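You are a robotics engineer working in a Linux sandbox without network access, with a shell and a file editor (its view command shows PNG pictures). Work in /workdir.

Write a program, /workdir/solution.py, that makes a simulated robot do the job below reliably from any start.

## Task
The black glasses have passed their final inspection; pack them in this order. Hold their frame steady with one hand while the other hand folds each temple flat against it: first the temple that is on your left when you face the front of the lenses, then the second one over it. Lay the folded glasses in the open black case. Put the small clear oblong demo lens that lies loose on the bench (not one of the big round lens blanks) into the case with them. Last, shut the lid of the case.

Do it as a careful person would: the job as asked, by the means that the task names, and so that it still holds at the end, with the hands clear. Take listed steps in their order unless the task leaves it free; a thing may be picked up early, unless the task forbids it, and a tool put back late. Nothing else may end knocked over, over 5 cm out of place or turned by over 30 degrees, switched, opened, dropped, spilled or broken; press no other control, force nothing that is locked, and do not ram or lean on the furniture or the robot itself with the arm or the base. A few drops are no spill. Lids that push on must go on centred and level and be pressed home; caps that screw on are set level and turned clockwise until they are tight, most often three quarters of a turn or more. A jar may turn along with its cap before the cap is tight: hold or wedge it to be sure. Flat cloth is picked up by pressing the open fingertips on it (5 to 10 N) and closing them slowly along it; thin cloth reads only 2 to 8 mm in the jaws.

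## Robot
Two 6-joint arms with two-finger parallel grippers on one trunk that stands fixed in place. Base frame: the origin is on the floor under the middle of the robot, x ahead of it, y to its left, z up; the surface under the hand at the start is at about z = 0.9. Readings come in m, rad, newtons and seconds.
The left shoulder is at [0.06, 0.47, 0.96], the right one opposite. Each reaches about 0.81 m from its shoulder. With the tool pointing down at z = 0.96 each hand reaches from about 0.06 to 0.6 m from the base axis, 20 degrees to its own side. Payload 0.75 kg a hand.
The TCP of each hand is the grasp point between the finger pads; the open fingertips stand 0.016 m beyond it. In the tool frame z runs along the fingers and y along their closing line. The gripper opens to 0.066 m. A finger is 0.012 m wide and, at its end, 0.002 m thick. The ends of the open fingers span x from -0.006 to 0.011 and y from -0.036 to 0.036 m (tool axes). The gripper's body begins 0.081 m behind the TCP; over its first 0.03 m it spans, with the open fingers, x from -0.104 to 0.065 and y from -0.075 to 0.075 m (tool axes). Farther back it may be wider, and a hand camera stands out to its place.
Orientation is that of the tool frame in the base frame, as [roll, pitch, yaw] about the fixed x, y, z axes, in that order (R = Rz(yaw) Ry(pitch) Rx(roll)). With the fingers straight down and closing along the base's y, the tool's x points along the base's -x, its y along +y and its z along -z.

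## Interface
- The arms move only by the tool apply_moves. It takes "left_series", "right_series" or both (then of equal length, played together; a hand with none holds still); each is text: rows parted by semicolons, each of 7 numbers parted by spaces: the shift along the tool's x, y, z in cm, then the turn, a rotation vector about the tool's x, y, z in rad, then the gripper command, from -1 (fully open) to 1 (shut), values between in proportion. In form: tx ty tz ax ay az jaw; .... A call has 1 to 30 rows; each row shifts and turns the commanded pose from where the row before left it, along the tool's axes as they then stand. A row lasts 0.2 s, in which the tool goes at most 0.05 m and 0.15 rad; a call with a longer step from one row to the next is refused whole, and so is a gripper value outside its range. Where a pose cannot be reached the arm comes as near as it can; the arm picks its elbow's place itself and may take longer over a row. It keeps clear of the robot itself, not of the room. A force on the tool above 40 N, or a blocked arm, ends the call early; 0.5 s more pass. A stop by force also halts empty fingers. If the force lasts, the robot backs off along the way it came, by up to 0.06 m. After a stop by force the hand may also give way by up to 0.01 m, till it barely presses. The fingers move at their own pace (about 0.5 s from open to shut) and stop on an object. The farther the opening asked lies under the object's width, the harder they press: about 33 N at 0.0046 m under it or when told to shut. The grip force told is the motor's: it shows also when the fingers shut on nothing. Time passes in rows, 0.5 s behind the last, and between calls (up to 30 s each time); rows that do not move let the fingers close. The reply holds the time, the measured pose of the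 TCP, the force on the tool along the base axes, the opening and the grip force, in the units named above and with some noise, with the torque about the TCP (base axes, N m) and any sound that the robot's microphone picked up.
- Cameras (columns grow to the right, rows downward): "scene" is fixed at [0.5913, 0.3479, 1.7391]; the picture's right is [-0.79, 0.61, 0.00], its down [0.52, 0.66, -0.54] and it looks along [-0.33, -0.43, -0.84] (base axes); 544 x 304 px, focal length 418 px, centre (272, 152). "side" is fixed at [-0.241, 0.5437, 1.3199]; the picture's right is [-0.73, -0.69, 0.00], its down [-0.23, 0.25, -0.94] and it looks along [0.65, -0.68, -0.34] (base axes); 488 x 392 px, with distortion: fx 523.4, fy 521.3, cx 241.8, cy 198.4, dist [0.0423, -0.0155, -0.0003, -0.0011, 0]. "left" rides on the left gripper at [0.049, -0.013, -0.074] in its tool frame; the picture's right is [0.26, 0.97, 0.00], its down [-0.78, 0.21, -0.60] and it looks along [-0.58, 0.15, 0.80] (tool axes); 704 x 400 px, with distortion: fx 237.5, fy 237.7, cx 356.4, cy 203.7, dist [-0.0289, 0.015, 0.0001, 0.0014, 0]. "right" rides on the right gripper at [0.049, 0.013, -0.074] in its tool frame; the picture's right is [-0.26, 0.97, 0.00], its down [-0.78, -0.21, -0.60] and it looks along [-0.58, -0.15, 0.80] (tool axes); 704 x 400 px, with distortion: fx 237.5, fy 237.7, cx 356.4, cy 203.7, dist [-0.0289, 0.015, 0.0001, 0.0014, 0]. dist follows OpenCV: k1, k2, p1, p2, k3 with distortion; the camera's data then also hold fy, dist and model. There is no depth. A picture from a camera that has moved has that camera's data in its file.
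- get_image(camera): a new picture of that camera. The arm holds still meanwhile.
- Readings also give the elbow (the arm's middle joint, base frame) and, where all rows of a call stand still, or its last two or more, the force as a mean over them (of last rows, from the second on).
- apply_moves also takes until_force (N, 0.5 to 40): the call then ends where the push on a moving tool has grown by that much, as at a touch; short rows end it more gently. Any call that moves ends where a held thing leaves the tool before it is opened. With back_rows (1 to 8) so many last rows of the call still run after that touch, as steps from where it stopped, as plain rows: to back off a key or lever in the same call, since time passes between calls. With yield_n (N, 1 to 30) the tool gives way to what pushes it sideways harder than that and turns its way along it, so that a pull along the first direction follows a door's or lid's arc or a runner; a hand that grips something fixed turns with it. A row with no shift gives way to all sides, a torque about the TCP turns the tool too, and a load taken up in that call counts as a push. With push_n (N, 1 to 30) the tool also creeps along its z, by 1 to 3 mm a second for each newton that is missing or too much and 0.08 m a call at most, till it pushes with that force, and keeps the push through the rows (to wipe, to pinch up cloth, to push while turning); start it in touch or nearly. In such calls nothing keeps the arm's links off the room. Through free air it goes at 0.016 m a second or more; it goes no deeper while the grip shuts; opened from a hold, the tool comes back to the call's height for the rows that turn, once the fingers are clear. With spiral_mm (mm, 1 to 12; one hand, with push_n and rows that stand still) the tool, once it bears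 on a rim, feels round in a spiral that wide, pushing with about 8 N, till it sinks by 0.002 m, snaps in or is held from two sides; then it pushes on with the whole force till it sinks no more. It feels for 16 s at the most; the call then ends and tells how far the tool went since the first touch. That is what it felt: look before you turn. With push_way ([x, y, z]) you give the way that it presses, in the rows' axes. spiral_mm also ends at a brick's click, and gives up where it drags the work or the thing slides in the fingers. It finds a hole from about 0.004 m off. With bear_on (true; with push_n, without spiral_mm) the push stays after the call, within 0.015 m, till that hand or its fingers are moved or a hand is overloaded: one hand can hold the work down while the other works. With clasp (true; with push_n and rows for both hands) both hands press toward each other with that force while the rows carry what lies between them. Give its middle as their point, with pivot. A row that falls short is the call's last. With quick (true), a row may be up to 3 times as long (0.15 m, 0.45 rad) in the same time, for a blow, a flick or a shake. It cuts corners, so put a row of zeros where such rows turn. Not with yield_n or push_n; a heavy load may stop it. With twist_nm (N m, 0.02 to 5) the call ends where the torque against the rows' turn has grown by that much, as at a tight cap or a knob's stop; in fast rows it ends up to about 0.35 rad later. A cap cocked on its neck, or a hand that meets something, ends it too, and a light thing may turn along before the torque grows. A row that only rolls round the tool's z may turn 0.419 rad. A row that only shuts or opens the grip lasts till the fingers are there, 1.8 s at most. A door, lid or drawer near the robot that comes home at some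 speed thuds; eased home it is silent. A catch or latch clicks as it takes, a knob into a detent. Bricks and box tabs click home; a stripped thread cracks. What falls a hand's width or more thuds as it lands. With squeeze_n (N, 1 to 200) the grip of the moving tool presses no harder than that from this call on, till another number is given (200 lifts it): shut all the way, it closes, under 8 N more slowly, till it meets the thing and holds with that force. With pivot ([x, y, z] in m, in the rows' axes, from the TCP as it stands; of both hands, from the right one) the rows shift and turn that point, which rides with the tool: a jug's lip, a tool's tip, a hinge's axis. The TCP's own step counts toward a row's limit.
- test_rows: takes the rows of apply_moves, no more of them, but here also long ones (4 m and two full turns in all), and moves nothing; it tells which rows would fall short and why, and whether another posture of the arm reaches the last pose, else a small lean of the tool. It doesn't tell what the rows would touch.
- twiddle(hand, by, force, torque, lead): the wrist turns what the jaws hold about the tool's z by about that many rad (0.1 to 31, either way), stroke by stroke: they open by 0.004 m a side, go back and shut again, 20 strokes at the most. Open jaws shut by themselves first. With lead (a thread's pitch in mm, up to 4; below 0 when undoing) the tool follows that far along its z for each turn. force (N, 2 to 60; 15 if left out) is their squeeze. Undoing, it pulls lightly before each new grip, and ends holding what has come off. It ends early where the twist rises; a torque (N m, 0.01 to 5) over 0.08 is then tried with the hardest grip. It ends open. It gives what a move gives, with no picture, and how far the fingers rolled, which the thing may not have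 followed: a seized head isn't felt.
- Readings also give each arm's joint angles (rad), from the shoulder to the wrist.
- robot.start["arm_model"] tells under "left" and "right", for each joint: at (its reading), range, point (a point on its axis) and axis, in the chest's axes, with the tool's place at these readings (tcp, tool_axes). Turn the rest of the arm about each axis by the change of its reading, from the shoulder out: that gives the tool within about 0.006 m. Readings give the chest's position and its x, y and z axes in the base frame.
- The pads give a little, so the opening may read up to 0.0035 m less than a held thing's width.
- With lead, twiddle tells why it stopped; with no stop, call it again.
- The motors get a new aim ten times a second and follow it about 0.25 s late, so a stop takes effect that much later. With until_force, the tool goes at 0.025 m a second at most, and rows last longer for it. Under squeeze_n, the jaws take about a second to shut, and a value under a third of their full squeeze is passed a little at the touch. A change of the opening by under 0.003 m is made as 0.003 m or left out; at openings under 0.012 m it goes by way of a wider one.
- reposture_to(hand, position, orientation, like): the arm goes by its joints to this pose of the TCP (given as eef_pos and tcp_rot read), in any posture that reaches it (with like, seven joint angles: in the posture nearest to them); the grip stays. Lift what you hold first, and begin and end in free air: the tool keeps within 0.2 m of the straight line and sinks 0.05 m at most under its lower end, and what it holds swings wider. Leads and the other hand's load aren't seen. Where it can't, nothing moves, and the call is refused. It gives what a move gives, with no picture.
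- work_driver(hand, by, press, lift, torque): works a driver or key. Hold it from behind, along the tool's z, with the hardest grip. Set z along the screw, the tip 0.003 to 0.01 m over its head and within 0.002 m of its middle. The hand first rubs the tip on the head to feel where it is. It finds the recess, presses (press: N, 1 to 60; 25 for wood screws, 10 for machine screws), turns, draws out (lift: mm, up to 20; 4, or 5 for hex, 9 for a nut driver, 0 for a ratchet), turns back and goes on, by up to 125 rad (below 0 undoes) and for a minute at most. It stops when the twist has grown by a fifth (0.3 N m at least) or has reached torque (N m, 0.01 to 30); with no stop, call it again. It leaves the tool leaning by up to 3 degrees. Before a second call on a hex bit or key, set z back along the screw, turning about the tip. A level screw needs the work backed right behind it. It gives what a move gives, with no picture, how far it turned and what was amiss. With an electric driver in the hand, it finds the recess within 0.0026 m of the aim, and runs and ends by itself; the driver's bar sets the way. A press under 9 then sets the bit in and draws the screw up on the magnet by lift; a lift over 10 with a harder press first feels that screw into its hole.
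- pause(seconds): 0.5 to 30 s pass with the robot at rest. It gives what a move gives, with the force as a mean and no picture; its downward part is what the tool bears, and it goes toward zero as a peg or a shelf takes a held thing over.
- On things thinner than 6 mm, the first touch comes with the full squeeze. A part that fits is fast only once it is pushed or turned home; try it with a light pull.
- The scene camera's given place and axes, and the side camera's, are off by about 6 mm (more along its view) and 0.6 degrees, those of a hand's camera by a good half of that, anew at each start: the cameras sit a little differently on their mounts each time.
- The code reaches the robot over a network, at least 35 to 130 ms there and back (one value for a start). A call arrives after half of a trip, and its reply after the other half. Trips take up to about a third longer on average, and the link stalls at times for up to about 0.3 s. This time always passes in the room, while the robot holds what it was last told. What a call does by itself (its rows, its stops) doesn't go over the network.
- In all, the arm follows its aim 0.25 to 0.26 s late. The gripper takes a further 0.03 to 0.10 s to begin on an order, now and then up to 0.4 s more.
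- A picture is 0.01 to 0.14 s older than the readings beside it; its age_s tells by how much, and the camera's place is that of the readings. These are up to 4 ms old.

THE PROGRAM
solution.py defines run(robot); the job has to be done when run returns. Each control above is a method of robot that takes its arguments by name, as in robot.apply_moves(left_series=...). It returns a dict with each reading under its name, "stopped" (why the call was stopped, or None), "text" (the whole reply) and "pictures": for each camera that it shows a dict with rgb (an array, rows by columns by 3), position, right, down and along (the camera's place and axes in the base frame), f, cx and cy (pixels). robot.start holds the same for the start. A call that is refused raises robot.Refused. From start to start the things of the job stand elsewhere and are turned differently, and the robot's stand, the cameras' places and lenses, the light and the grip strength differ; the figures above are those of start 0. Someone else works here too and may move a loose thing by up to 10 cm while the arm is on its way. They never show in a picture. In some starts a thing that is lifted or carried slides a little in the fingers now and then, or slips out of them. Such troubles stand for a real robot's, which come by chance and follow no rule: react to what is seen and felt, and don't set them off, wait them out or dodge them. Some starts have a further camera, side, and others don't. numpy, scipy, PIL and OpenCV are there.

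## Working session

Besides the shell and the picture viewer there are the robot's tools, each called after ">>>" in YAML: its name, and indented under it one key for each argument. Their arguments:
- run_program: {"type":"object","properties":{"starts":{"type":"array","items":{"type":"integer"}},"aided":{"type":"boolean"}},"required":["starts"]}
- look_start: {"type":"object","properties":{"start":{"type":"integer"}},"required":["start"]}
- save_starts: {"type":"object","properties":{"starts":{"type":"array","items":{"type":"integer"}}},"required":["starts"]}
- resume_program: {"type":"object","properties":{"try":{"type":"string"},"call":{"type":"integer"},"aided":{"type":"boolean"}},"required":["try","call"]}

Start 0 reads:
time_s: 0.0
left_eef_pos: [0.306, 0.1794, 1.1643]
left_tcp_rot: [3.133, -0.005, 3.14]
left_force: [-0.6, -0.1, 1.7]
left_wrist_torque: [0.02, 0.02, 0.0]
left_gripper_width: 0.0659
left_grasp_force: 0.1
left_joint angles: [0.869, 0.161, 0.0, 1.009, 0.0, 1.983, 0.866]
left_elbow: [0.129, 0.389, 1.247]
right_eef_pos: [0.26, -0.1282, 1.1644]
right_tcp_rot: [-3.133, -0.005, -3.141]
right_force: [-0.1, 0.0, -1.1]
right_wrist_torque: [0.01, -0.01, 0.04]
right_gripper_width: 0.0659
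right_grasp_force: 0.1
right_joint angles: [1.042, 0.227, 0.0, 0.913, 0.002, 2.011, 1.04]
right_elbow: [0.1228, -0.362, 1.2391]
chest position: [-0.0001, -0.0001, 0.96]
chest axes: [[1.0, -0.0002, 0.0], [0.0002, 1.0, 0.0], [0.0, 0.0, 1.0]]
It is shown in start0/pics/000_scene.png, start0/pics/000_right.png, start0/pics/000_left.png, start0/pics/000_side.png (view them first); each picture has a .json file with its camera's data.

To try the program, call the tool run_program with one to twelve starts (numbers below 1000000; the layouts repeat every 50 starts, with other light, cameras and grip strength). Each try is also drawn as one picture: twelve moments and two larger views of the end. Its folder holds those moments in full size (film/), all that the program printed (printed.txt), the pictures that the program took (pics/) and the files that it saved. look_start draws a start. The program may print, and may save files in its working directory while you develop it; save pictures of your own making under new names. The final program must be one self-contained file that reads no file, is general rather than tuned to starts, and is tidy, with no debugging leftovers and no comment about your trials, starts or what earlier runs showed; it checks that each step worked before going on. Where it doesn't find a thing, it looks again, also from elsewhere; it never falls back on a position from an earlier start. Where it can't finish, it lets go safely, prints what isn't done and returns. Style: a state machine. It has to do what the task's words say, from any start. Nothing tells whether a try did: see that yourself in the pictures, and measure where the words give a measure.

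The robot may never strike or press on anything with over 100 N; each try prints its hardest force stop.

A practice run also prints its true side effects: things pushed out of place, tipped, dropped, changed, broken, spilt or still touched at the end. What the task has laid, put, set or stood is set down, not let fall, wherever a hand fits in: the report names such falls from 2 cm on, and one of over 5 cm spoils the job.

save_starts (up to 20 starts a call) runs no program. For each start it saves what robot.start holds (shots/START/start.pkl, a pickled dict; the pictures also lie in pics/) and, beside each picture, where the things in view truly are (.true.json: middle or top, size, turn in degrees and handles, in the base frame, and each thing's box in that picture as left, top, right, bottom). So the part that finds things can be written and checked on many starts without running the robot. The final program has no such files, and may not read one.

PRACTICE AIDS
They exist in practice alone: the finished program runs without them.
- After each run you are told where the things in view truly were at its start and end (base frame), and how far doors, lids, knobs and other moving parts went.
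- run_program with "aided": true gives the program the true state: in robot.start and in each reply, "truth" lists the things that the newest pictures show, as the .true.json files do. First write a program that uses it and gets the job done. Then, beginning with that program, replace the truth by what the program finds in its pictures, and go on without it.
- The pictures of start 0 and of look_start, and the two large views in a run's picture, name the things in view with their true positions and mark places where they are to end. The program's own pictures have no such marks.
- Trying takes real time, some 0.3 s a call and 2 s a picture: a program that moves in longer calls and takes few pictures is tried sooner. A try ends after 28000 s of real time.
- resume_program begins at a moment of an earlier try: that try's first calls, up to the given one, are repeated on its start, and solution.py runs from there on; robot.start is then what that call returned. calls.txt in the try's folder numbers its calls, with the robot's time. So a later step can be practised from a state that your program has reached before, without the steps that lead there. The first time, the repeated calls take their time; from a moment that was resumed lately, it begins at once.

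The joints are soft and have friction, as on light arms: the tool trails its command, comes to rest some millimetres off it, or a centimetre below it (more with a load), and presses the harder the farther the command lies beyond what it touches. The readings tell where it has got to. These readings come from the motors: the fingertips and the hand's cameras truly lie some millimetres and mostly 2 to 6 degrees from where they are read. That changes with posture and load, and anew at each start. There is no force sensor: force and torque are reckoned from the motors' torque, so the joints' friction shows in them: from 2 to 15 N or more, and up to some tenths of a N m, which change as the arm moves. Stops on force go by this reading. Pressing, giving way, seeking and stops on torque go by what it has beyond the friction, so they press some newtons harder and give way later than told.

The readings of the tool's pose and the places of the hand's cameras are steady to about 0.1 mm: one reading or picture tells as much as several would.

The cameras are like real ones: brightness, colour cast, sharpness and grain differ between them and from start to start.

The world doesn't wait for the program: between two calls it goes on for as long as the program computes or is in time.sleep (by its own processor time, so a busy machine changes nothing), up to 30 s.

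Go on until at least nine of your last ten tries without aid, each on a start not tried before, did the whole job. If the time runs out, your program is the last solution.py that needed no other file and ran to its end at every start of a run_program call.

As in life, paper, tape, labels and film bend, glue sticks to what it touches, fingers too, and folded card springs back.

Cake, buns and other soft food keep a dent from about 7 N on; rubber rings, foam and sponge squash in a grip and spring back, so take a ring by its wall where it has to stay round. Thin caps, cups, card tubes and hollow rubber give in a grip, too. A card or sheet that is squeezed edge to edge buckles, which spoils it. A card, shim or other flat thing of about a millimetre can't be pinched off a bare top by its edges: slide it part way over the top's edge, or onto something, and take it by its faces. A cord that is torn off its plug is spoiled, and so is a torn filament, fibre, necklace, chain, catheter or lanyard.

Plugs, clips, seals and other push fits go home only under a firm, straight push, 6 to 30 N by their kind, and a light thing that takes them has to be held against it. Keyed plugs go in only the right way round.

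```bash
cd /workdir; ls -laR . | head -50; cat start0/pics/*.json; nproc; free -g; python3 -c "import cv2, numpy, scipy; print(cv2.__version__, numpy.__version__, scipy.__version__)"; pip list 2>/dev/null
```

```text
.:
total 16
drwxr-xr-x  4 agent agent 4096 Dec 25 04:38 .
drwxr-xr-x 22 root  root  4096 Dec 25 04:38 ..
drwxr-xr-x  2 agent agent 4096 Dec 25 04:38 pics
drwxr-xr-x  3 agent agent 4096 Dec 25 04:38 start0

./pics:
total 8
drwxr-xr-x 2 agent agent 4096 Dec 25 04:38 .
drwxr-xr-x 4 agent agent 4096 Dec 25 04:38 ..

./start0:
total 12
drwxr-xr-x 3 agent agent 4096 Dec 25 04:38 .
drwxr-xr-x 4 agent agent 4096 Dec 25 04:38 ..
drwxr-xr-x 2 agent agent 4096 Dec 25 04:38 pics

./start0/pics:
total 1248
drwxr-xr-x 2 agent agent   4096 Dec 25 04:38 .
drwxr-xr-x 3 agent agent   4096 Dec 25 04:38 ..
-rw-r--r-- 1 agent agent    275 Jan  1  1970 000_left.json
-rw-r--r-- 1 agent agent 388550 Jan  1  1970 000_left.png
-rw-r--r-- 1 agent agent    277 Jan  1  1970 000_right.json
-rw-r--r-- 1 agent agent 332615 Jan  1  1970 000_right.png
-rw-r--r-- 1 agent agent    195 Jan  1  1970 000_scene.json
-rw-r--r-- 1 agent agent 246033 Jan  1  1970 000_scene.png
-rw-r--r-- 1 agent agent    278 Jan  1  1970 000_side.json
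-rw-r--r-- 1 agent agent 277199 Jan  1  1970 000_side.png
{"position": [0.2589, 0.1669, 1.2381], "right": [-0.2527, 0.9675, 0.0096], "down": [0.7794, 0.1977, 0.5945], "along": [0.5733, 0.1577, -0.8041], "f": 237.5, "cx": 356.4, "cy": 203.7, "fy": 237.7, "dist": [-0.0289, 0.015, 0.0001, 0.0014, 0], "model": "radial", "age_s": 0.017}{"position": [0.2123, -0.1151, 1.2382], "right": [0.2568, 0.9665, -0.0086], "down": [0.7782, -0.2015, 0.5947], "along": [0.573, -0.1594, -0.8039], "f": 237.5, "cx": 356.4, "cy": 203.7, "fy": 237.7, "dist": [-0.0289, 0.015, 0.0001, 0.0014, 0], "model": "radial", "age_s": 0.023}{"position": [0.5913, 0.3479, 1.7391], "right": [-0.789, 0.6143, 0.0], "down": [0.5161, 0.6628, -0.5426], "along": [-0.3333, -0.4281, -0.84], "f": 417.6, "cx": 272.0, "cy": 152.0, "age_s": 0.023}{"position": [-0.241, 0.5437, 1.3199], "right": [-0.7274, -0.6862, 0.0], "down": [-0.2321, 0.246, -0.9411], "along": [0.6457, -0.6846, -0.3382], "f": 523.4, "cx": 241.8, "cy": 198.4, "fy": 521.3, "dist": [0.0423, -0.0155, -0.0003, -0.0011, 0], "model": "radial", "age_s": 0.037}2
               total        used        free      shared  buff/cache   available
Mem:               3           0           3           0           0           3
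Swap:              0           0           0
4.12.0 2.3.5 1.16.1
```

View /workdir/start0/pics/000_scene.png

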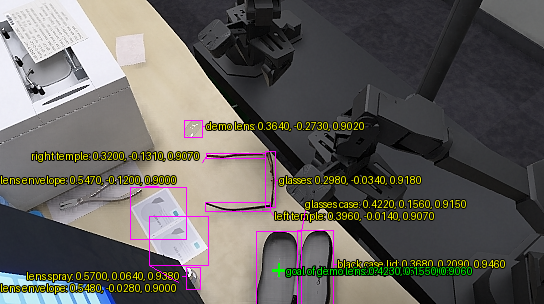

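View /workdir/start0/pics/000_right.png

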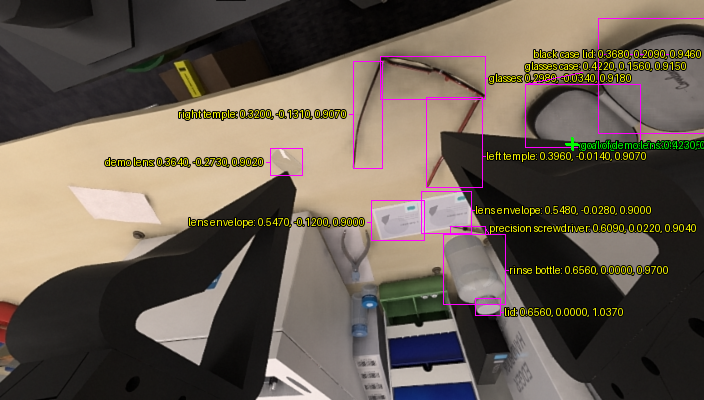

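View /workdir/start0/pics/000_left.png

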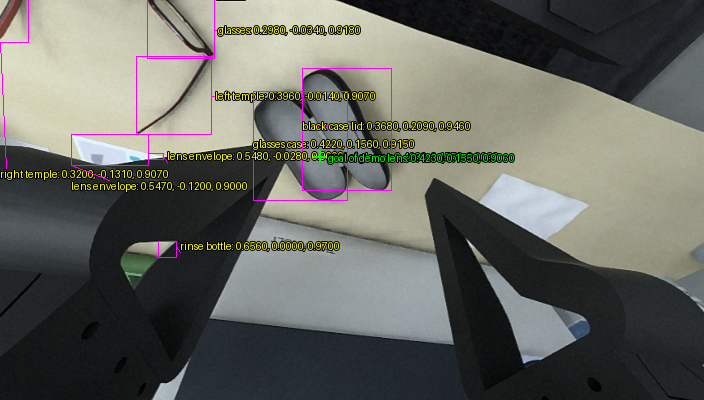

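View /workdir/start0/pics/000_side.png

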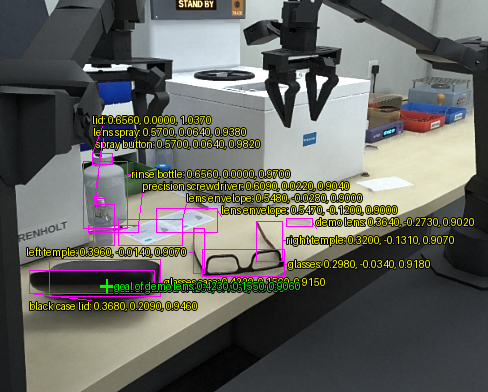

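>>> save_starts:
  starts: [0,1,2,3,4,5,6,7,8,9,10,11,12,13,14,15,16,17,18,19]

```text
shots/0: start.pkl, pics/000_scene.true.json, pics/000_right.true.json, pics/000_left.true.json, pics/000_side.true.json
shots/1: start.pkl, pics/000_scene.true.json, pics/000_right.true.json, pics/000_left.true.json, pics/000_side.true.json
shots/2: start.pkl, pics/000_scene.true.json, pics/000_right.true.json, pics/000_left.true.json, pics/000_side.true.json
shots/3: start.pkl, pics/000_scene.true.json, pics/000_right.true.json, pics/000_left.true.json, pics/000_side.true.json
shots/4: start.pkl, pics/000_scene.true.json, pics/000_right.true.json, pics/000_left.true.json, pics/000_side.true.json
shots/5: start.pkl, pics/000_scene.true.json, pics/000_right.true.json, pics/000_left.true.json, pics/000_side.true.json
shots/6: start.pkl, pics/000_scene.true.json, pics/000_right.true.json, pics/000_left.true.json, pics/000_side.true.json
shots/7: start.pkl, pics/000_scene.true.json, pics/000_right.true.json, pics/000_left.true.json, pics/000_side.true.json
shots/8: start.pkl, pics/000_scene.true.json, pics/000_right.true.json, pics/000_left.true.json, pics/000_side.true.json
shots/9: start.pkl, pics/000_scene.true.json, pics/000_right.true.json, pics/000_left.true.json, pics/000_side.true.json
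shots/10: start.pkl, pics/000_scene.true.json, pics/000_right.true.json, pics/000_left.true.json, pics/000_side.true.json
shots/11: start.pkl, pics/000_scene.true.json, pics/000_right.true.json, pics/000_left.true.json, pics/000_side.true.json
shots/12: start.pkl, pics/000_scene.true.json, pics/000_right.true.json, pics/000_left.true.json, pics/000_side.true.json
shots/13: start.pkl, pics/000_scene.true.json, pics/000_right.true.json, pics/000_left.true.json, pics/000_side.true.json
shots/14: start.pkl, pics/000_scene.true.json, pics/000_right.true.json, pics/000_left.true.json, pics/000_side.true.json
shots/15: start.pkl, pics/000_scene.true.json, pics/000_right.true.json, pics/000_left.true.json, pics/000_side.true.json
shots/16: start.pkl, pics/000_scene.true.json, pics/000_right.true.json, pics/000_left.true.json, pics/000_side.true.json
shots/17: start.pkl, pics/000_scene.true.json, pics/000_right.true.json, pics/000_left.true.json, pics/000_side.true.json
shots/18: start.pkl, pics/000_scene.true.json, pics/000_right.true.json, pics/000_left.true.json, pics/000_side.true.json
shots/19: start.pkl, pics/000_scene.true.json, pics/000_right.true.json, pics/000_left.true.json, pics/000_side.true.json
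```

```bash
cd /workdir; ls -R shots/0 shots/1; for f in shots/0/pics/*.true.json; do echo $f; cat $f; echo; done; python3 -c "
import pickle
s=pickle.load(open('shots/0/start.pkl','rb'))
for k,v in s.items():
    if k=='pictures':
        for c,p in v.items(): print(c,{a:(b if a!='rgb' else b.shape) for a,b in p.items()})
    else: print(k,repr(v))
"
```

```text
shots/0:
pics
start.pkl

shots/0/pics:
000_left.json
000_left.png
000_left.true.json
000_right.json
000_right.png
000_right.true.json
000_scene.json
000_scene.png
000_scene.true.json
000_side.json
000_side.png
000_side.true.json

shots/1:
pics
start.pkl

shots/1/pics:
000_left.json
000_left.png
000_left.true.json
000_right.json
000_right.png
000_right.true.json
000_scene.json
000_scene.png
000_scene.true.json
000_side.json
000_side.png
000_side.true.json
shots/0/pics/000_left.true.json
{"time_s": 0.0, "things": [{"name": "glasses", "centre": [0.298, -0.034, 0.918], "size": [0.142, 0.016, 0.037], "yaw": -123.0, "tilt": 0, "foot_top_z": [0.9, 0.937], "box": [147, -1, 214, 58]}, {"name": "left temple", "centre": [0.396, -0.014, 0.907], "handles": [[0.404, -0.018, 0.904]], "moves": "turns", "axis": [0.0, 0.0, -1.0], "pivot": [0.339, 0.019, 0.905], "now": 0.0, "shut_open": [0.0, 89.0], "box": [136, 56, 211, 134]}, {"name": "right temple", "centre": [0.32, -0.131, 0.907], "handles": [[0.327, -0.137, 0.904]], "moves": "turns", "axis": [0.0, 0.0, 1.0], "pivot": [0.267, -0.094, 0.905], "now": 0.0, "shut_open": [0.0, 89.0], "box": [-16, -13, 28, 42]}, {"name": "black glasses case", "top": [0.423, 0.155, 0.903], "size": [0.152, 0.058], "yaw": 46.0}, {"name": "demo lens", "centre": [0.364, -0.273, 0.902], "size": [0.052, 0.032, 0.005], "yaw": -154.0, "tilt": 0, "foot_top_z": [0.9, 0.905]}, {"name": "glasses case", "centre":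 [0.422, 0.156, 0.915], "size": [0.172, 0.073, 0.03], "yaw": 46.0, "tilt": 0, "foot_top_z": [0.9, 0.93], "box": [253, 91, 347, 200]}, {"name": "black case lid", "centre": [0.368, 0.209, 0.946], "handles": [[0.355, 0.222, 0.974]], "moves": "turns", "axis": [-0.7, -0.71, 0.0], "pivot": [0.395, 0.183, 0.93], "now": 138.0, "shut_open": [0.0, 138.0], "box": [302, 68, 391, 190]}, {"name": "spray button", "centre": [0.57, 0.064, 0.982], "moves": "slides", "axis": [0.0, 0.0, -1.0], "now": -0.0, "shut_open": [0.0, 0.005]}, {"name": "lens spray", "centre": [0.57, 0.064, 0.938], "size": [0.035, 0.035, 0.075], "yaw": -90.0, "tilt": 0, "foot_top_z": [0.9, 0.975]}, {"name": "lens envelope", "centre": [0.547, -0.12, 0.9], "size": [0.091, 0.092, 0.0], "yaw": -92.0, "tilt": 0, "foot_top_z": [0.9, 0.9], "box": [71, 134, 148, 165]}, {"name": "lens envelope", "centre": [0.548, -0.028, 0.9], "size": [0.091, 0.092, 0.0], "yaw": -92.0, "tilt": 0, "foot_top_z": [0.9, 0.9], "box": [148, 153, 163, 159]}, {"name": "lid", "centre": [0.656, 0.0, 1.037], "size": [0.038, 0.038, 0.012], "yaw": -82.0, "tilt": 0, "foot_top_z": [1.031, 1.043]}, {"name": "precision screwdriver", "centre": [0.609, 0.022, 0.904], "size": [0.01, 0.01, 0.104], "yaw": -29.0, "tilt": 89, "foot_top_z": [0.897, 0.912]}, {"name": "rinse bottle", "centre": [0.656, 0.0, 0.97], "size": [0.08, 0.08, 0.14], "yaw": -82.0, "tilt": 0, "foot_top_z": [0.9, 1.04], "box": [158, 241, 176, 257]}]}
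shots/0/pics/000_right.true.json
{"time_s": 0.0, "things": [{"name": "glasses", "centre": [0.298, -0.034, 0.918], "size": [0.142, 0.016, 0.037], "yaw": -123.0, "tilt": 0, "foot_top_z": [0.9, 0.937], "box": [380, 56, 485, 99]}, {"name": "left temple", "centre": [0.396, -0.014, 0.907], "handles": [[0.404, -0.018, 0.904]], "moves": "turns", "axis": [0.0, 0.0, -1.0], "pivot": [0.339, 0.019, 0.905], "now": 0.0, "shut_open": [0.0, 89.0], "box": [426, 97, 482, 187]}, {"name": "right temple", "centre": [0.32, -0.131, 0.907], "handles": [[0.327, -0.137, 0.904]], "moves": "turns", "axis": [0.0, 0.0, 1.0], "pivot": [0.267, -0.094, 0.905], "now": 0.0, "shut_open": [0.0, 89.0], "box": [353, 61, 382, 168]}, {"name": "black glasses case", "top": [0.423, 0.155, 0.903], "size": [0.152, 0.058], "yaw": 46.0}, {"name": "demo lens", "centre": [0.364, -0.273, 0.902], "size": [0.052, 0.032, 0.005], "yaw": -154.0, "tilt": 0, "foot_top_z": [0.9, 0.905], "box": [270, 148, 302, 175]}, {"name": "glasses case", "centre": [0.422, 0.156, 0.915], "size": [0.172, 0.073, 0.03], "yaw": 46.0, "tilt": 0, "foot_top_z": [0.9, 0.93], "box": [525, 84, 640, 147]}, {"name": "black case lid", "centre": [0.368, 0.209, 0.946], "handles": [[0.355, 0.222, 0.974]], "moves": "turns", "axis": [-0.7, -0.71, 0.0], "pivot": [0.395, 0.183, 0.93], "now": 138.0, "shut_open": [0.0, 138.0], "box": [598, 18, 742, 133]}, {"name": "spray button", "centre": [0.57, 0.064, 0.982], "moves": "slides", "axis": [0.0, 0.0, -1.0], "now": -0.0, "shut_open": [0.0, 0.005]}, {"name": "lens spray", "centre": [0.57, 0.064, 0.938], "size": [0.035, 0.035, 0.075], "yaw": -90.0, "tilt": 0, "foot_top_z": [0.9, 0.975]}, {"name": "lens envelope", "centre": [0.547, -0.12, 0.9], "size": [0.091, 0.092, 0.0], "yaw": -92.0, "tilt": 0, "foot_top_z": [0.9, 0.9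], "box": [371, 200, 424, 240]}, {"name": "lens envelope", "centre": [0.548, -0.028, 0.9], "size": [0.091, 0.092, 0.0], "yaw": -92.0, "tilt": 0, "foot_top_z": [0.9, 0.9], "box": [421, 191, 471, 233]}, {"name": "lid", "centre": [0.656, 0.0, 1.037], "size": [0.038, 0.038, 0.012], "yaw": -82.0, "tilt": 0, "foot_top_z": [1.031, 1.043], "box": [475, 298, 500, 315]}, {"name": "precision screwdriver", "centre": [0.609, 0.022, 0.904], "size": [0.01, 0.01, 0.104], "yaw": -29.0, "tilt": 89, "foot_top_z": [0.897, 0.912], "box": [450, 226, 485, 234]}, {"name": "rinse bottle", "centre": [0.656, 0.0, 0.97], "size": [0.08, 0.08, 0.14], "yaw": -82.0, "tilt": 0, "foot_top_z": [0.9, 1.04], "box": [443, 234, 505, 304]}]}
shots/0/pics/000_scene.true.json
{"time_s": 0.0, "things": [{"name": "glasses", "centre": [0.298, -0.034, 0.918], "size": [0.142, 0.016, 0.037], "yaw": -123.0, "tilt": 0, "foot_top_z": [0.9, 0.937], "box": [265, 151, 275, 207]}, {"name": "left temple", "centre": [0.396, -0.014, 0.907], "handles": [[0.404, -0.018, 0.904]], "moves": "turns", "axis": [0.0, 0.0, -1.0], "pivot": [0.339, 0.019, 0.905], "now": 0.0, "shut_open": [0.0, 89.0], "box": [205, 202, 270, 211]}, {"name": "right temple", "centre": [0.32, -0.131, 0.907], "handles": [[0.327, -0.137, 0.904]], "moves": "turns", "axis": [0.0, 0.0, 1.0], "pivot": [0.267, -0.094, 0.905], "now": 0.0, "shut_open": [0.0, 89.0], "box": [206, 153, 265, 158]}, {"name": "black glasses case", "top": [0.423, 0.155, 0.903], "size": [0.152, 0.058], "yaw": 46.0}, {"name": "demo lens", "centre": [0.364, -0.273, 0.902], "size": [0.052, 0.032, 0.005], "yaw": -154.0, "tilt": 0, "foot_top_z": [0.9, 0.905], "box": [184, 120, 202, 137]}, {"name": "glasses case", "centre": [0.422, 0.156, 0.915], "size": [0.172, 0.073, 0.03], "yaw": 46.0, "tilt": 0,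 "foot_top_z": [0.9, 0.93], "box": [256, 231, 301, 304]}, {"name": "black case lid", "centre": [0.368, 0.209, 0.946], "handles": [[0.355, 0.222, 0.974]], "moves": "turns", "axis": [-0.7, -0.71, 0.0], "pivot": [0.395, 0.183, 0.93], "now": 138.0, "shut_open": [0.0, 138.0], "box": [297, 230, 333, 304]}, {"name": "spray button", "centre": [0.57, 0.064, 0.982], "moves": "slides", "axis": [0.0, 0.0, -1.0], "now": -0.0, "shut_open": [0.0, 0.005]}, {"name": "lens spray", "centre": [0.57, 0.064, 0.938], "size": [0.035, 0.035, 0.075], "yaw": -90.0, "tilt": 0, "foot_top_z": [0.9, 0.975], "box": [186, 267, 200, 289]}, {"name": "lens envelope", "centre": [0.547, -0.12, 0.9], "size": [0.091, 0.092, 0.0], "yaw": -92.0, "tilt": 0, "foot_top_z": [0.9, 0.9], "box": [130, 187, 186, 239]}, {"name": "lens envelope", "centre": [0.548, -0.028, 0.9], "size": [0.091, 0.092, 0.0], "yaw": -92.0, "tilt": 0, "foot_top_z": [0.9, 0.9], "box": [149, 216, 208, 265]}, {"name": "lid", "centre": [0.656, 0.0, 1.037], "size": [0.038, 0.038, 0.012], "yaw": -82.0, "tilt": 0, "foot_top_z": [1.031, 1.043]}, {"name": "precision screwdriver", "centre": [0.609, 0.022, 0.904], "size": [0.01, 0.01, 0.104], "yaw": -29.0, "tilt": 89, "foot_top_z": [0.897, 0.912]}, {"name": "rinse bottle", "centre": [0.656, 0.0, 0.97], "size": [0.08, 0.08, 0.14], "yaw": -82.0, "tilt": 0, "foot_top_z": [0.9, 1.04]}]}
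shots/0/pics/000_side.true.json
{"time_s": 0.0, "things": [{"name": "glasses", "centre": [0.298, -0.034, 0.918], "size": [0.142, 0.016, 0.037], "yaw": -123.0, "tilt": 0, "foot_top_z": [0.9, 0.937], "box": [202, 249, 284, 276]}, {"name": "left temple", "centre": [0.396, -0.014, 0.907], "handles": [[0.404, -0.018, 0.904]], "moves": "turns", "axis": [0.0, 0.0, -1.0], "pivot": [0.339, 0.019, 0.905], "now": 0.0, "shut_open": [0.0, 89.0], "box": [193, 228, 204, 273]}, {"name": "right temple", "centre": [0.32, -0.131, 0.907], "handles": [[0.327, -0.137, 0.904]], "moves": "turns", "axis": [0.0, 0.0, 1.0], "pivot": [0.267, -0.094, 0.905], "now": 0.0, "shut_open": [0.0, 89.0], "box": [256, 221, 282, 261]}, {"name": "black glasses case", "top": [0.423, 0.155, 0.903], "size": [0.152, 0.058], "yaw": 46.0}, {"name": "demo lens", "centre": [0.364, -0.273, 0.902], "size": [0.052, 0.032, 0.005], "yaw": -154.0, "tilt": 0, "foot_top_z": [0.9, 0.905], "box": [286, 218, 312, 226]}, {"name": "glasses case", "centre": [0.422, 0.156, 0.915], "size": [0.172, 0.073, 0.03], "yaw": 46.0, "tilt": 0, "foot_top_z": [0.9, 0.93], "box": [49, 259, 160, 296]}, {"name": "black case lid", "centre": [0.368, 0.209, 0.946], "handles": [[0.355, 0.222, 0.974]], "moves": "turns", "axis": [-0.7, -0.71, 0.0], "pivot": [0.395, 0.183, 0.93], "now": 138.0, "shut_open": [0.0, 138.0], "box": [29, 270, 154, 293]}, {"name": "spray button", "centre": [0.57, 0.064, 0.982], "moves": "slides", "axis": [0.0, 0.0, -1.0], "now": -0.0, "shut_open": [0.0, 0.005], "box": [96, 198, 105, 207]}, {"name": "lens spray", "centre": [0.57, 0.064, 0.938], "size": [0.035, 0.035, 0.075], "yaw": -90.0, "tilt": 0, "foot_top_z": [0.9, 0.975], "box": [93, 204, 114, 245]}, {"name": "lens envelope", "centre": [0.547, -0.12, 0.9], "size": [0.091, 0.092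, 0.0], "yaw": -92.0, "tilt": 0, "foot_top_z": [0.9, 0.9], "box": [156, 208, 217, 232]}, {"name": "lens envelope", "centre": [0.548, -0.028, 0.9], "size": [0.091, 0.092, 0.0], "yaw": -92.0, "tilt": 0, "foot_top_z": [0.9, 0.9], "box": [118, 219, 182, 245]}, {"name": "lid", "centre": [0.656, 0.0, 1.037], "size": [0.038, 0.038, 0.012], "yaw": -82.0, "tilt": 0, "foot_top_z": [1.031, 1.043], "box": [92, 153, 112, 164]}, {"name": "precision screwdriver", "centre": [0.609, 0.022, 0.904], "size": [0.01, 0.01, 0.104], "yaw": -29.0, "tilt": 89, "foot_top_z": [0.897, 0.912], "box": [88, 225, 138, 232]}, {"name": "rinse bottle", "centre": [0.656, 0.0, 0.97], "size": [0.08, 0.08, 0.14], "yaw": -82.0, "tilt": 0, "foot_top_z": [0.9, 1.04], "box": [83, 161, 127, 228]}]}
stopped None
text 'time_s: 0.0\nleft_eef_pos: [0.306, 0.1794, 1.1643]\nleft_tcp_rot: [3.133, -0.005, 3.14]\nleft_force: [-0.6, -0.1, 1.7]\nleft_wrist_torque: [0.02, 0.02, 0.0]\nleft_gripper_width: 0.0659\nleft_grasp_force: 0.1\nleft_joint angles: [0.869, 0.161, 0.0, 1.009, 0.0, 1.983, 0.866]\nleft_elbow: [0.129, 0.389, 1.247]\nright_eef_pos: [0.26, -0.1282, 1.1644]\nright_tcp_rot: [-3.133, -0.005, -3.141]\nright_force: [-0.1, 0.0, -1.1]\nright_wrist_torque: [0.01, -0.01, 0.04]\nright_gripper_width: 0.0659\nright_grasp_force: 0.1\nright_joint angles: [1.042, 0.227, 0.0, 0.913, 0.002, 2.011, 1.04]\nright_elbow: [0.1228, -0.362, 1.2391]\nchest position: [-0.0001, -0.0001, 0.96]\nchest axes: [[1.0, -0.0002, 0.0], [0.0002, 1.0, 0.0], [0.0, 0.0, 1.0]]'
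time_s 0.0
left_eef_pos [0.306, 0.1794, 1.1643]
left_tcp_rot [3.133, -0.005, 3.14]
left_force [-0.6, -0.1, 1.7]
left_wrist_torque [0.02, 0.02, 0.0]
left_gripper_width 0.0659
left_grasp_force 0.1
left_joint angles [0.869, 0.161, 0.0, 1.009, 0.0, 1.983, 0.866]
left_elbow [0.129, 0.389, 1.247]
right_eef_pos [0.26, -0.1282, 1.1644]
right_tcp_rot [-3.133, -0.005, -3.141]
right_force [-0.1, 0.0, -1.1]
right_wrist_torque [0.01, -0.01, 0.04]
right_gripper_width 0.0659
right_grasp_force 0.1
right_joint angles [1.042, 0.227, 0.0, 0.913, 0.002, 2.011, 1.04]
right_elbow [0.1228, -0.362, 1.2391]
chest position [-0.0001, -0.0001, 0.96]
chest axes [[1.0, -0.0002, 0.0], [0.0002, 1.0, 0.0], [0.0, 0.0, 1.0]]
scene {'position': array([0.5913, 0.3479, 1.7391]), 'right': array([-0.789 ,  0.6143,  0.    ]), 'down': array([ 0.5161,  0.6628, -0.5426]), 'along': array([-0.3333, -0.4281, -0.84  ]), 'f': 417.6, 'cx': 272.0, 'cy': 152.0, 'age_s': 0.023, 'rgb': (304, 544, 3)}
right {'position': array([ 0.2123, -0.1151,  1.2382]), 'right': array([ 0.2568,  0.9665, -0.0086]), 'down': array([ 0.7782, -0.2015,  0.5947]), 'along': array([ 0.573 , -0.1594, -0.8039]), 'f': 237.5, 'cx': 356.4, 'cy': 203.7, 'fy': 237.7, 'dist': array([-0.0289,  0.015 ,  0.0001,  0.0014,  0.    ]), 'model': 'radial', 'age_s': 0.023, 'rgb': (400, 704, 3)}
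left {'position': array([0.2589, 0.1669, 1.2381]), 'right': array([-0.2527,  0.9675,  0.0096]), 'down': array([0.7794, 0.1977, 0.5945]), 'along': array([ 0.5733,  0.1577, -0.8041]), 'f': 237.5, 'cx': 356.4, 'cy': 203.7, 'fy': 237.7, 'dist': array([-0.0289,  0.015 ,  0.0001,  0.0014,  0.    ]), 'model': 'radial', 'age_s': 0.017, 'rgb': (400, 704, 3)}
side {'position': array([-0.241 ,  0.5437,  1.3199]), 'right': array([-0.7274, -0.6862,  0.    ]), 'down': array([-0.2321,  0.246 , -0.9411]), 'along': array([ 0.6457, -0.6846, -0.3382]), 'f': 523.4, 'cx': 241.8, 'cy': 198.4, 'fy': 521.3, 'dist': array([ 0.0423, -0.0155, -0.0003, -0.0011,  0.    ]), 'model': 'radial', 'age_s': 0.037, 'rgb': (392, 488, 3)}
arm_model {'left': {'at': [0.8683, 0.16005, 0.0, 1.00863, -0.00035, 1.98304, 0.86603], 'range': [[-3.05433, 3.05433], [-1.81514, 1.22173], [0.0, 0.0], [0.03491, 3.10669], [-3.05433, 3.05433], [-1.8326, 2.19911], [-3.05433, 3.05433]], 'point': [[0.06, 0.47, -0.048], [0.06, 0.47, 0.0], [0.06, 0.47, 0.0], [0.1289, 0.3886, 0.2867], [0.2478, 0.2481, 0.3649], [0.3073, 0.1779, 0.404], [0.3066, 0.1787, 0.2993]], 'axis': [[0.0, 0.0, -1.0], [0.7632, 0.6461, 0.0], [0.0, 0.0, 0.0], [0.7632, 0.6461, 0.0], [-0.5946, 0.7024, -0.3913], [0.7632, 0.6462, 0.0002], [0.0064, -0.0079, 0.9999]], 'slides': [False, False, False, False, False, False, False], 'tcp': [0.3061, 0.1795, 0.2043], 'tool_axes': [[-1.0, 0.0014, 0.0056], [0.0015, 1.0, 0.0079], [-0.0056, 0.0079, -1.0]]}, 'right': {'at': [1.04126, 0.22689, 0.0, 0.91351, 0.00105, 2.01114, 1.04022], 'range': [[-3.05433, 3.05433], [-1.81514, 1.22173], [0.0, 0.0], [0.03491, 3.10669], [-3.05433, 3.05433], [-1.8326, 2.19911], [-3.05433, 3.05433]], 'point': [[0.06, -0.47, -0.0481], [0.06, -0.47, 0.0], [0.06, -0.47, 0.0], [0.1234, -0.3617, 0.2789], [0.2152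, -0.2048, 0.3624], [0.2611, -0.1264, 0.4041], [0.2605, -0.1272, 0.2994]], 'axis': [[0.0, 0.0, 1.0], [-0.8631, 0.5051, 0.0], [0.0, 0.0, 0.0], [-0.8631, 0.5051, 0.0], [0.459, 0.7844, 0.4172], [-0.8633, 0.5047, 0.0009], [-0.0058, -0.0082, -1.0]], 'slides': [False, False, False, False, False, False, False], 'tcp': [0.26, -0.128, 0.2044], 'tool_axes': [[-1.0, -0.0007, 0.0051], [-0.0007, 1.0, -0.0082], [-0.005, -0.0082, -1.0]]}}
```

>>> save_starts:
  starts: [20,21,22,23,24,25,26,27,28,29,30,31,32,33,34,35,36,37,38,39]

```text
shots/20: start.pkl, pics/000_scene.true.json, pics/000_right.true.json, pics/000_left.true.json, pics/000_side.true.json
shots/21: start.pkl, pics/000_scene.true.json, pics/000_right.true.json, pics/000_left.true.json, pics/000_side.true.json
shots/22: start.pkl, pics/000_scene.true.json, pics/000_right.true.json, pics/000_left.true.json, pics/000_side.true.json
shots/23: start.pkl, pics/000_scene.true.json, pics/000_right.true.json, pics/000_left.true.json, pics/000_side.true.json
shots/24: start.pkl, pics/000_scene.true.json, pics/000_right.true.json, pics/000_left.true.json, pics/000_side.true.json
shots/25: start.pkl, pics/000_scene.true.json, pics/000_right.true.json, pics/000_left.true.json, pics/000_side.true.json
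shots/26: start.pkl, pics/000_scene.true.json, pics/000_right.true.json, pics/000_left.true.json, pics/000_side.true.json
shots/27: start.pkl, pics/000_scene.true.json, pics/000_right.true.json, pics/000_left.true.json, pics/000_side.true.json
shots/28: start.pkl, pics/000_scene.true.json, pics/000_right.true.json, pics/000_left.true.json, pics/000_side.true.json
shots/29: start.pkl, pics/000_scene.true.json, pics/000_right.true.json, pics/000_left.true.json, pics/000_side.true.json
shots/30: start.pkl, pics/000_scene.true.json, pics/000_right.true.json, pics/000_left.true.json, pics/000_side.true.json
shots/31: start.pkl, pics/000_scene.true.json, pics/000_right.true.json, pics/000_left.true.json, pics/000_side.true.json
shots/32: start.pkl, pics/000_scene.true.json, pics/000_right.true.json, pics/000_left.true.json, pics/000_side.true.json
shots/33: start.pkl, pics/000_scene.true.json, pics/000_right.true.json, pics/000_left.true.json, pics/000_side.true.json
shots/34: start.pkl, pics/000_scene.true.json, pics/000_right.true.json, pics/000_left.true.json, pics/000_side.true.json
shots/35: start.pkl, pics/000_scene.true.json, pics/000_right.true.json, pics/000_left.true.json, pics/000_side.true.json
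shots/36: start.pkl, pics/000_scene.true.json, pics/000_right.true.json, pics/000_left.true.json, pics/000_side.true.json
shots/37: start.pkl, pics/000_scene.true.json, pics/000_right.true.json, pics/000_left.true.json, pics/000_side.true.json
shots/38: start.pkl, pics/000_scene.true.json, pics/000_right.true.json, pics/000_left.true.json, pics/000_side.true.json
shots/39: start.pkl, pics/000_scene.true.json, pics/000_right.true.json, pics/000_left.true.json, pics/000_side.true.json
```

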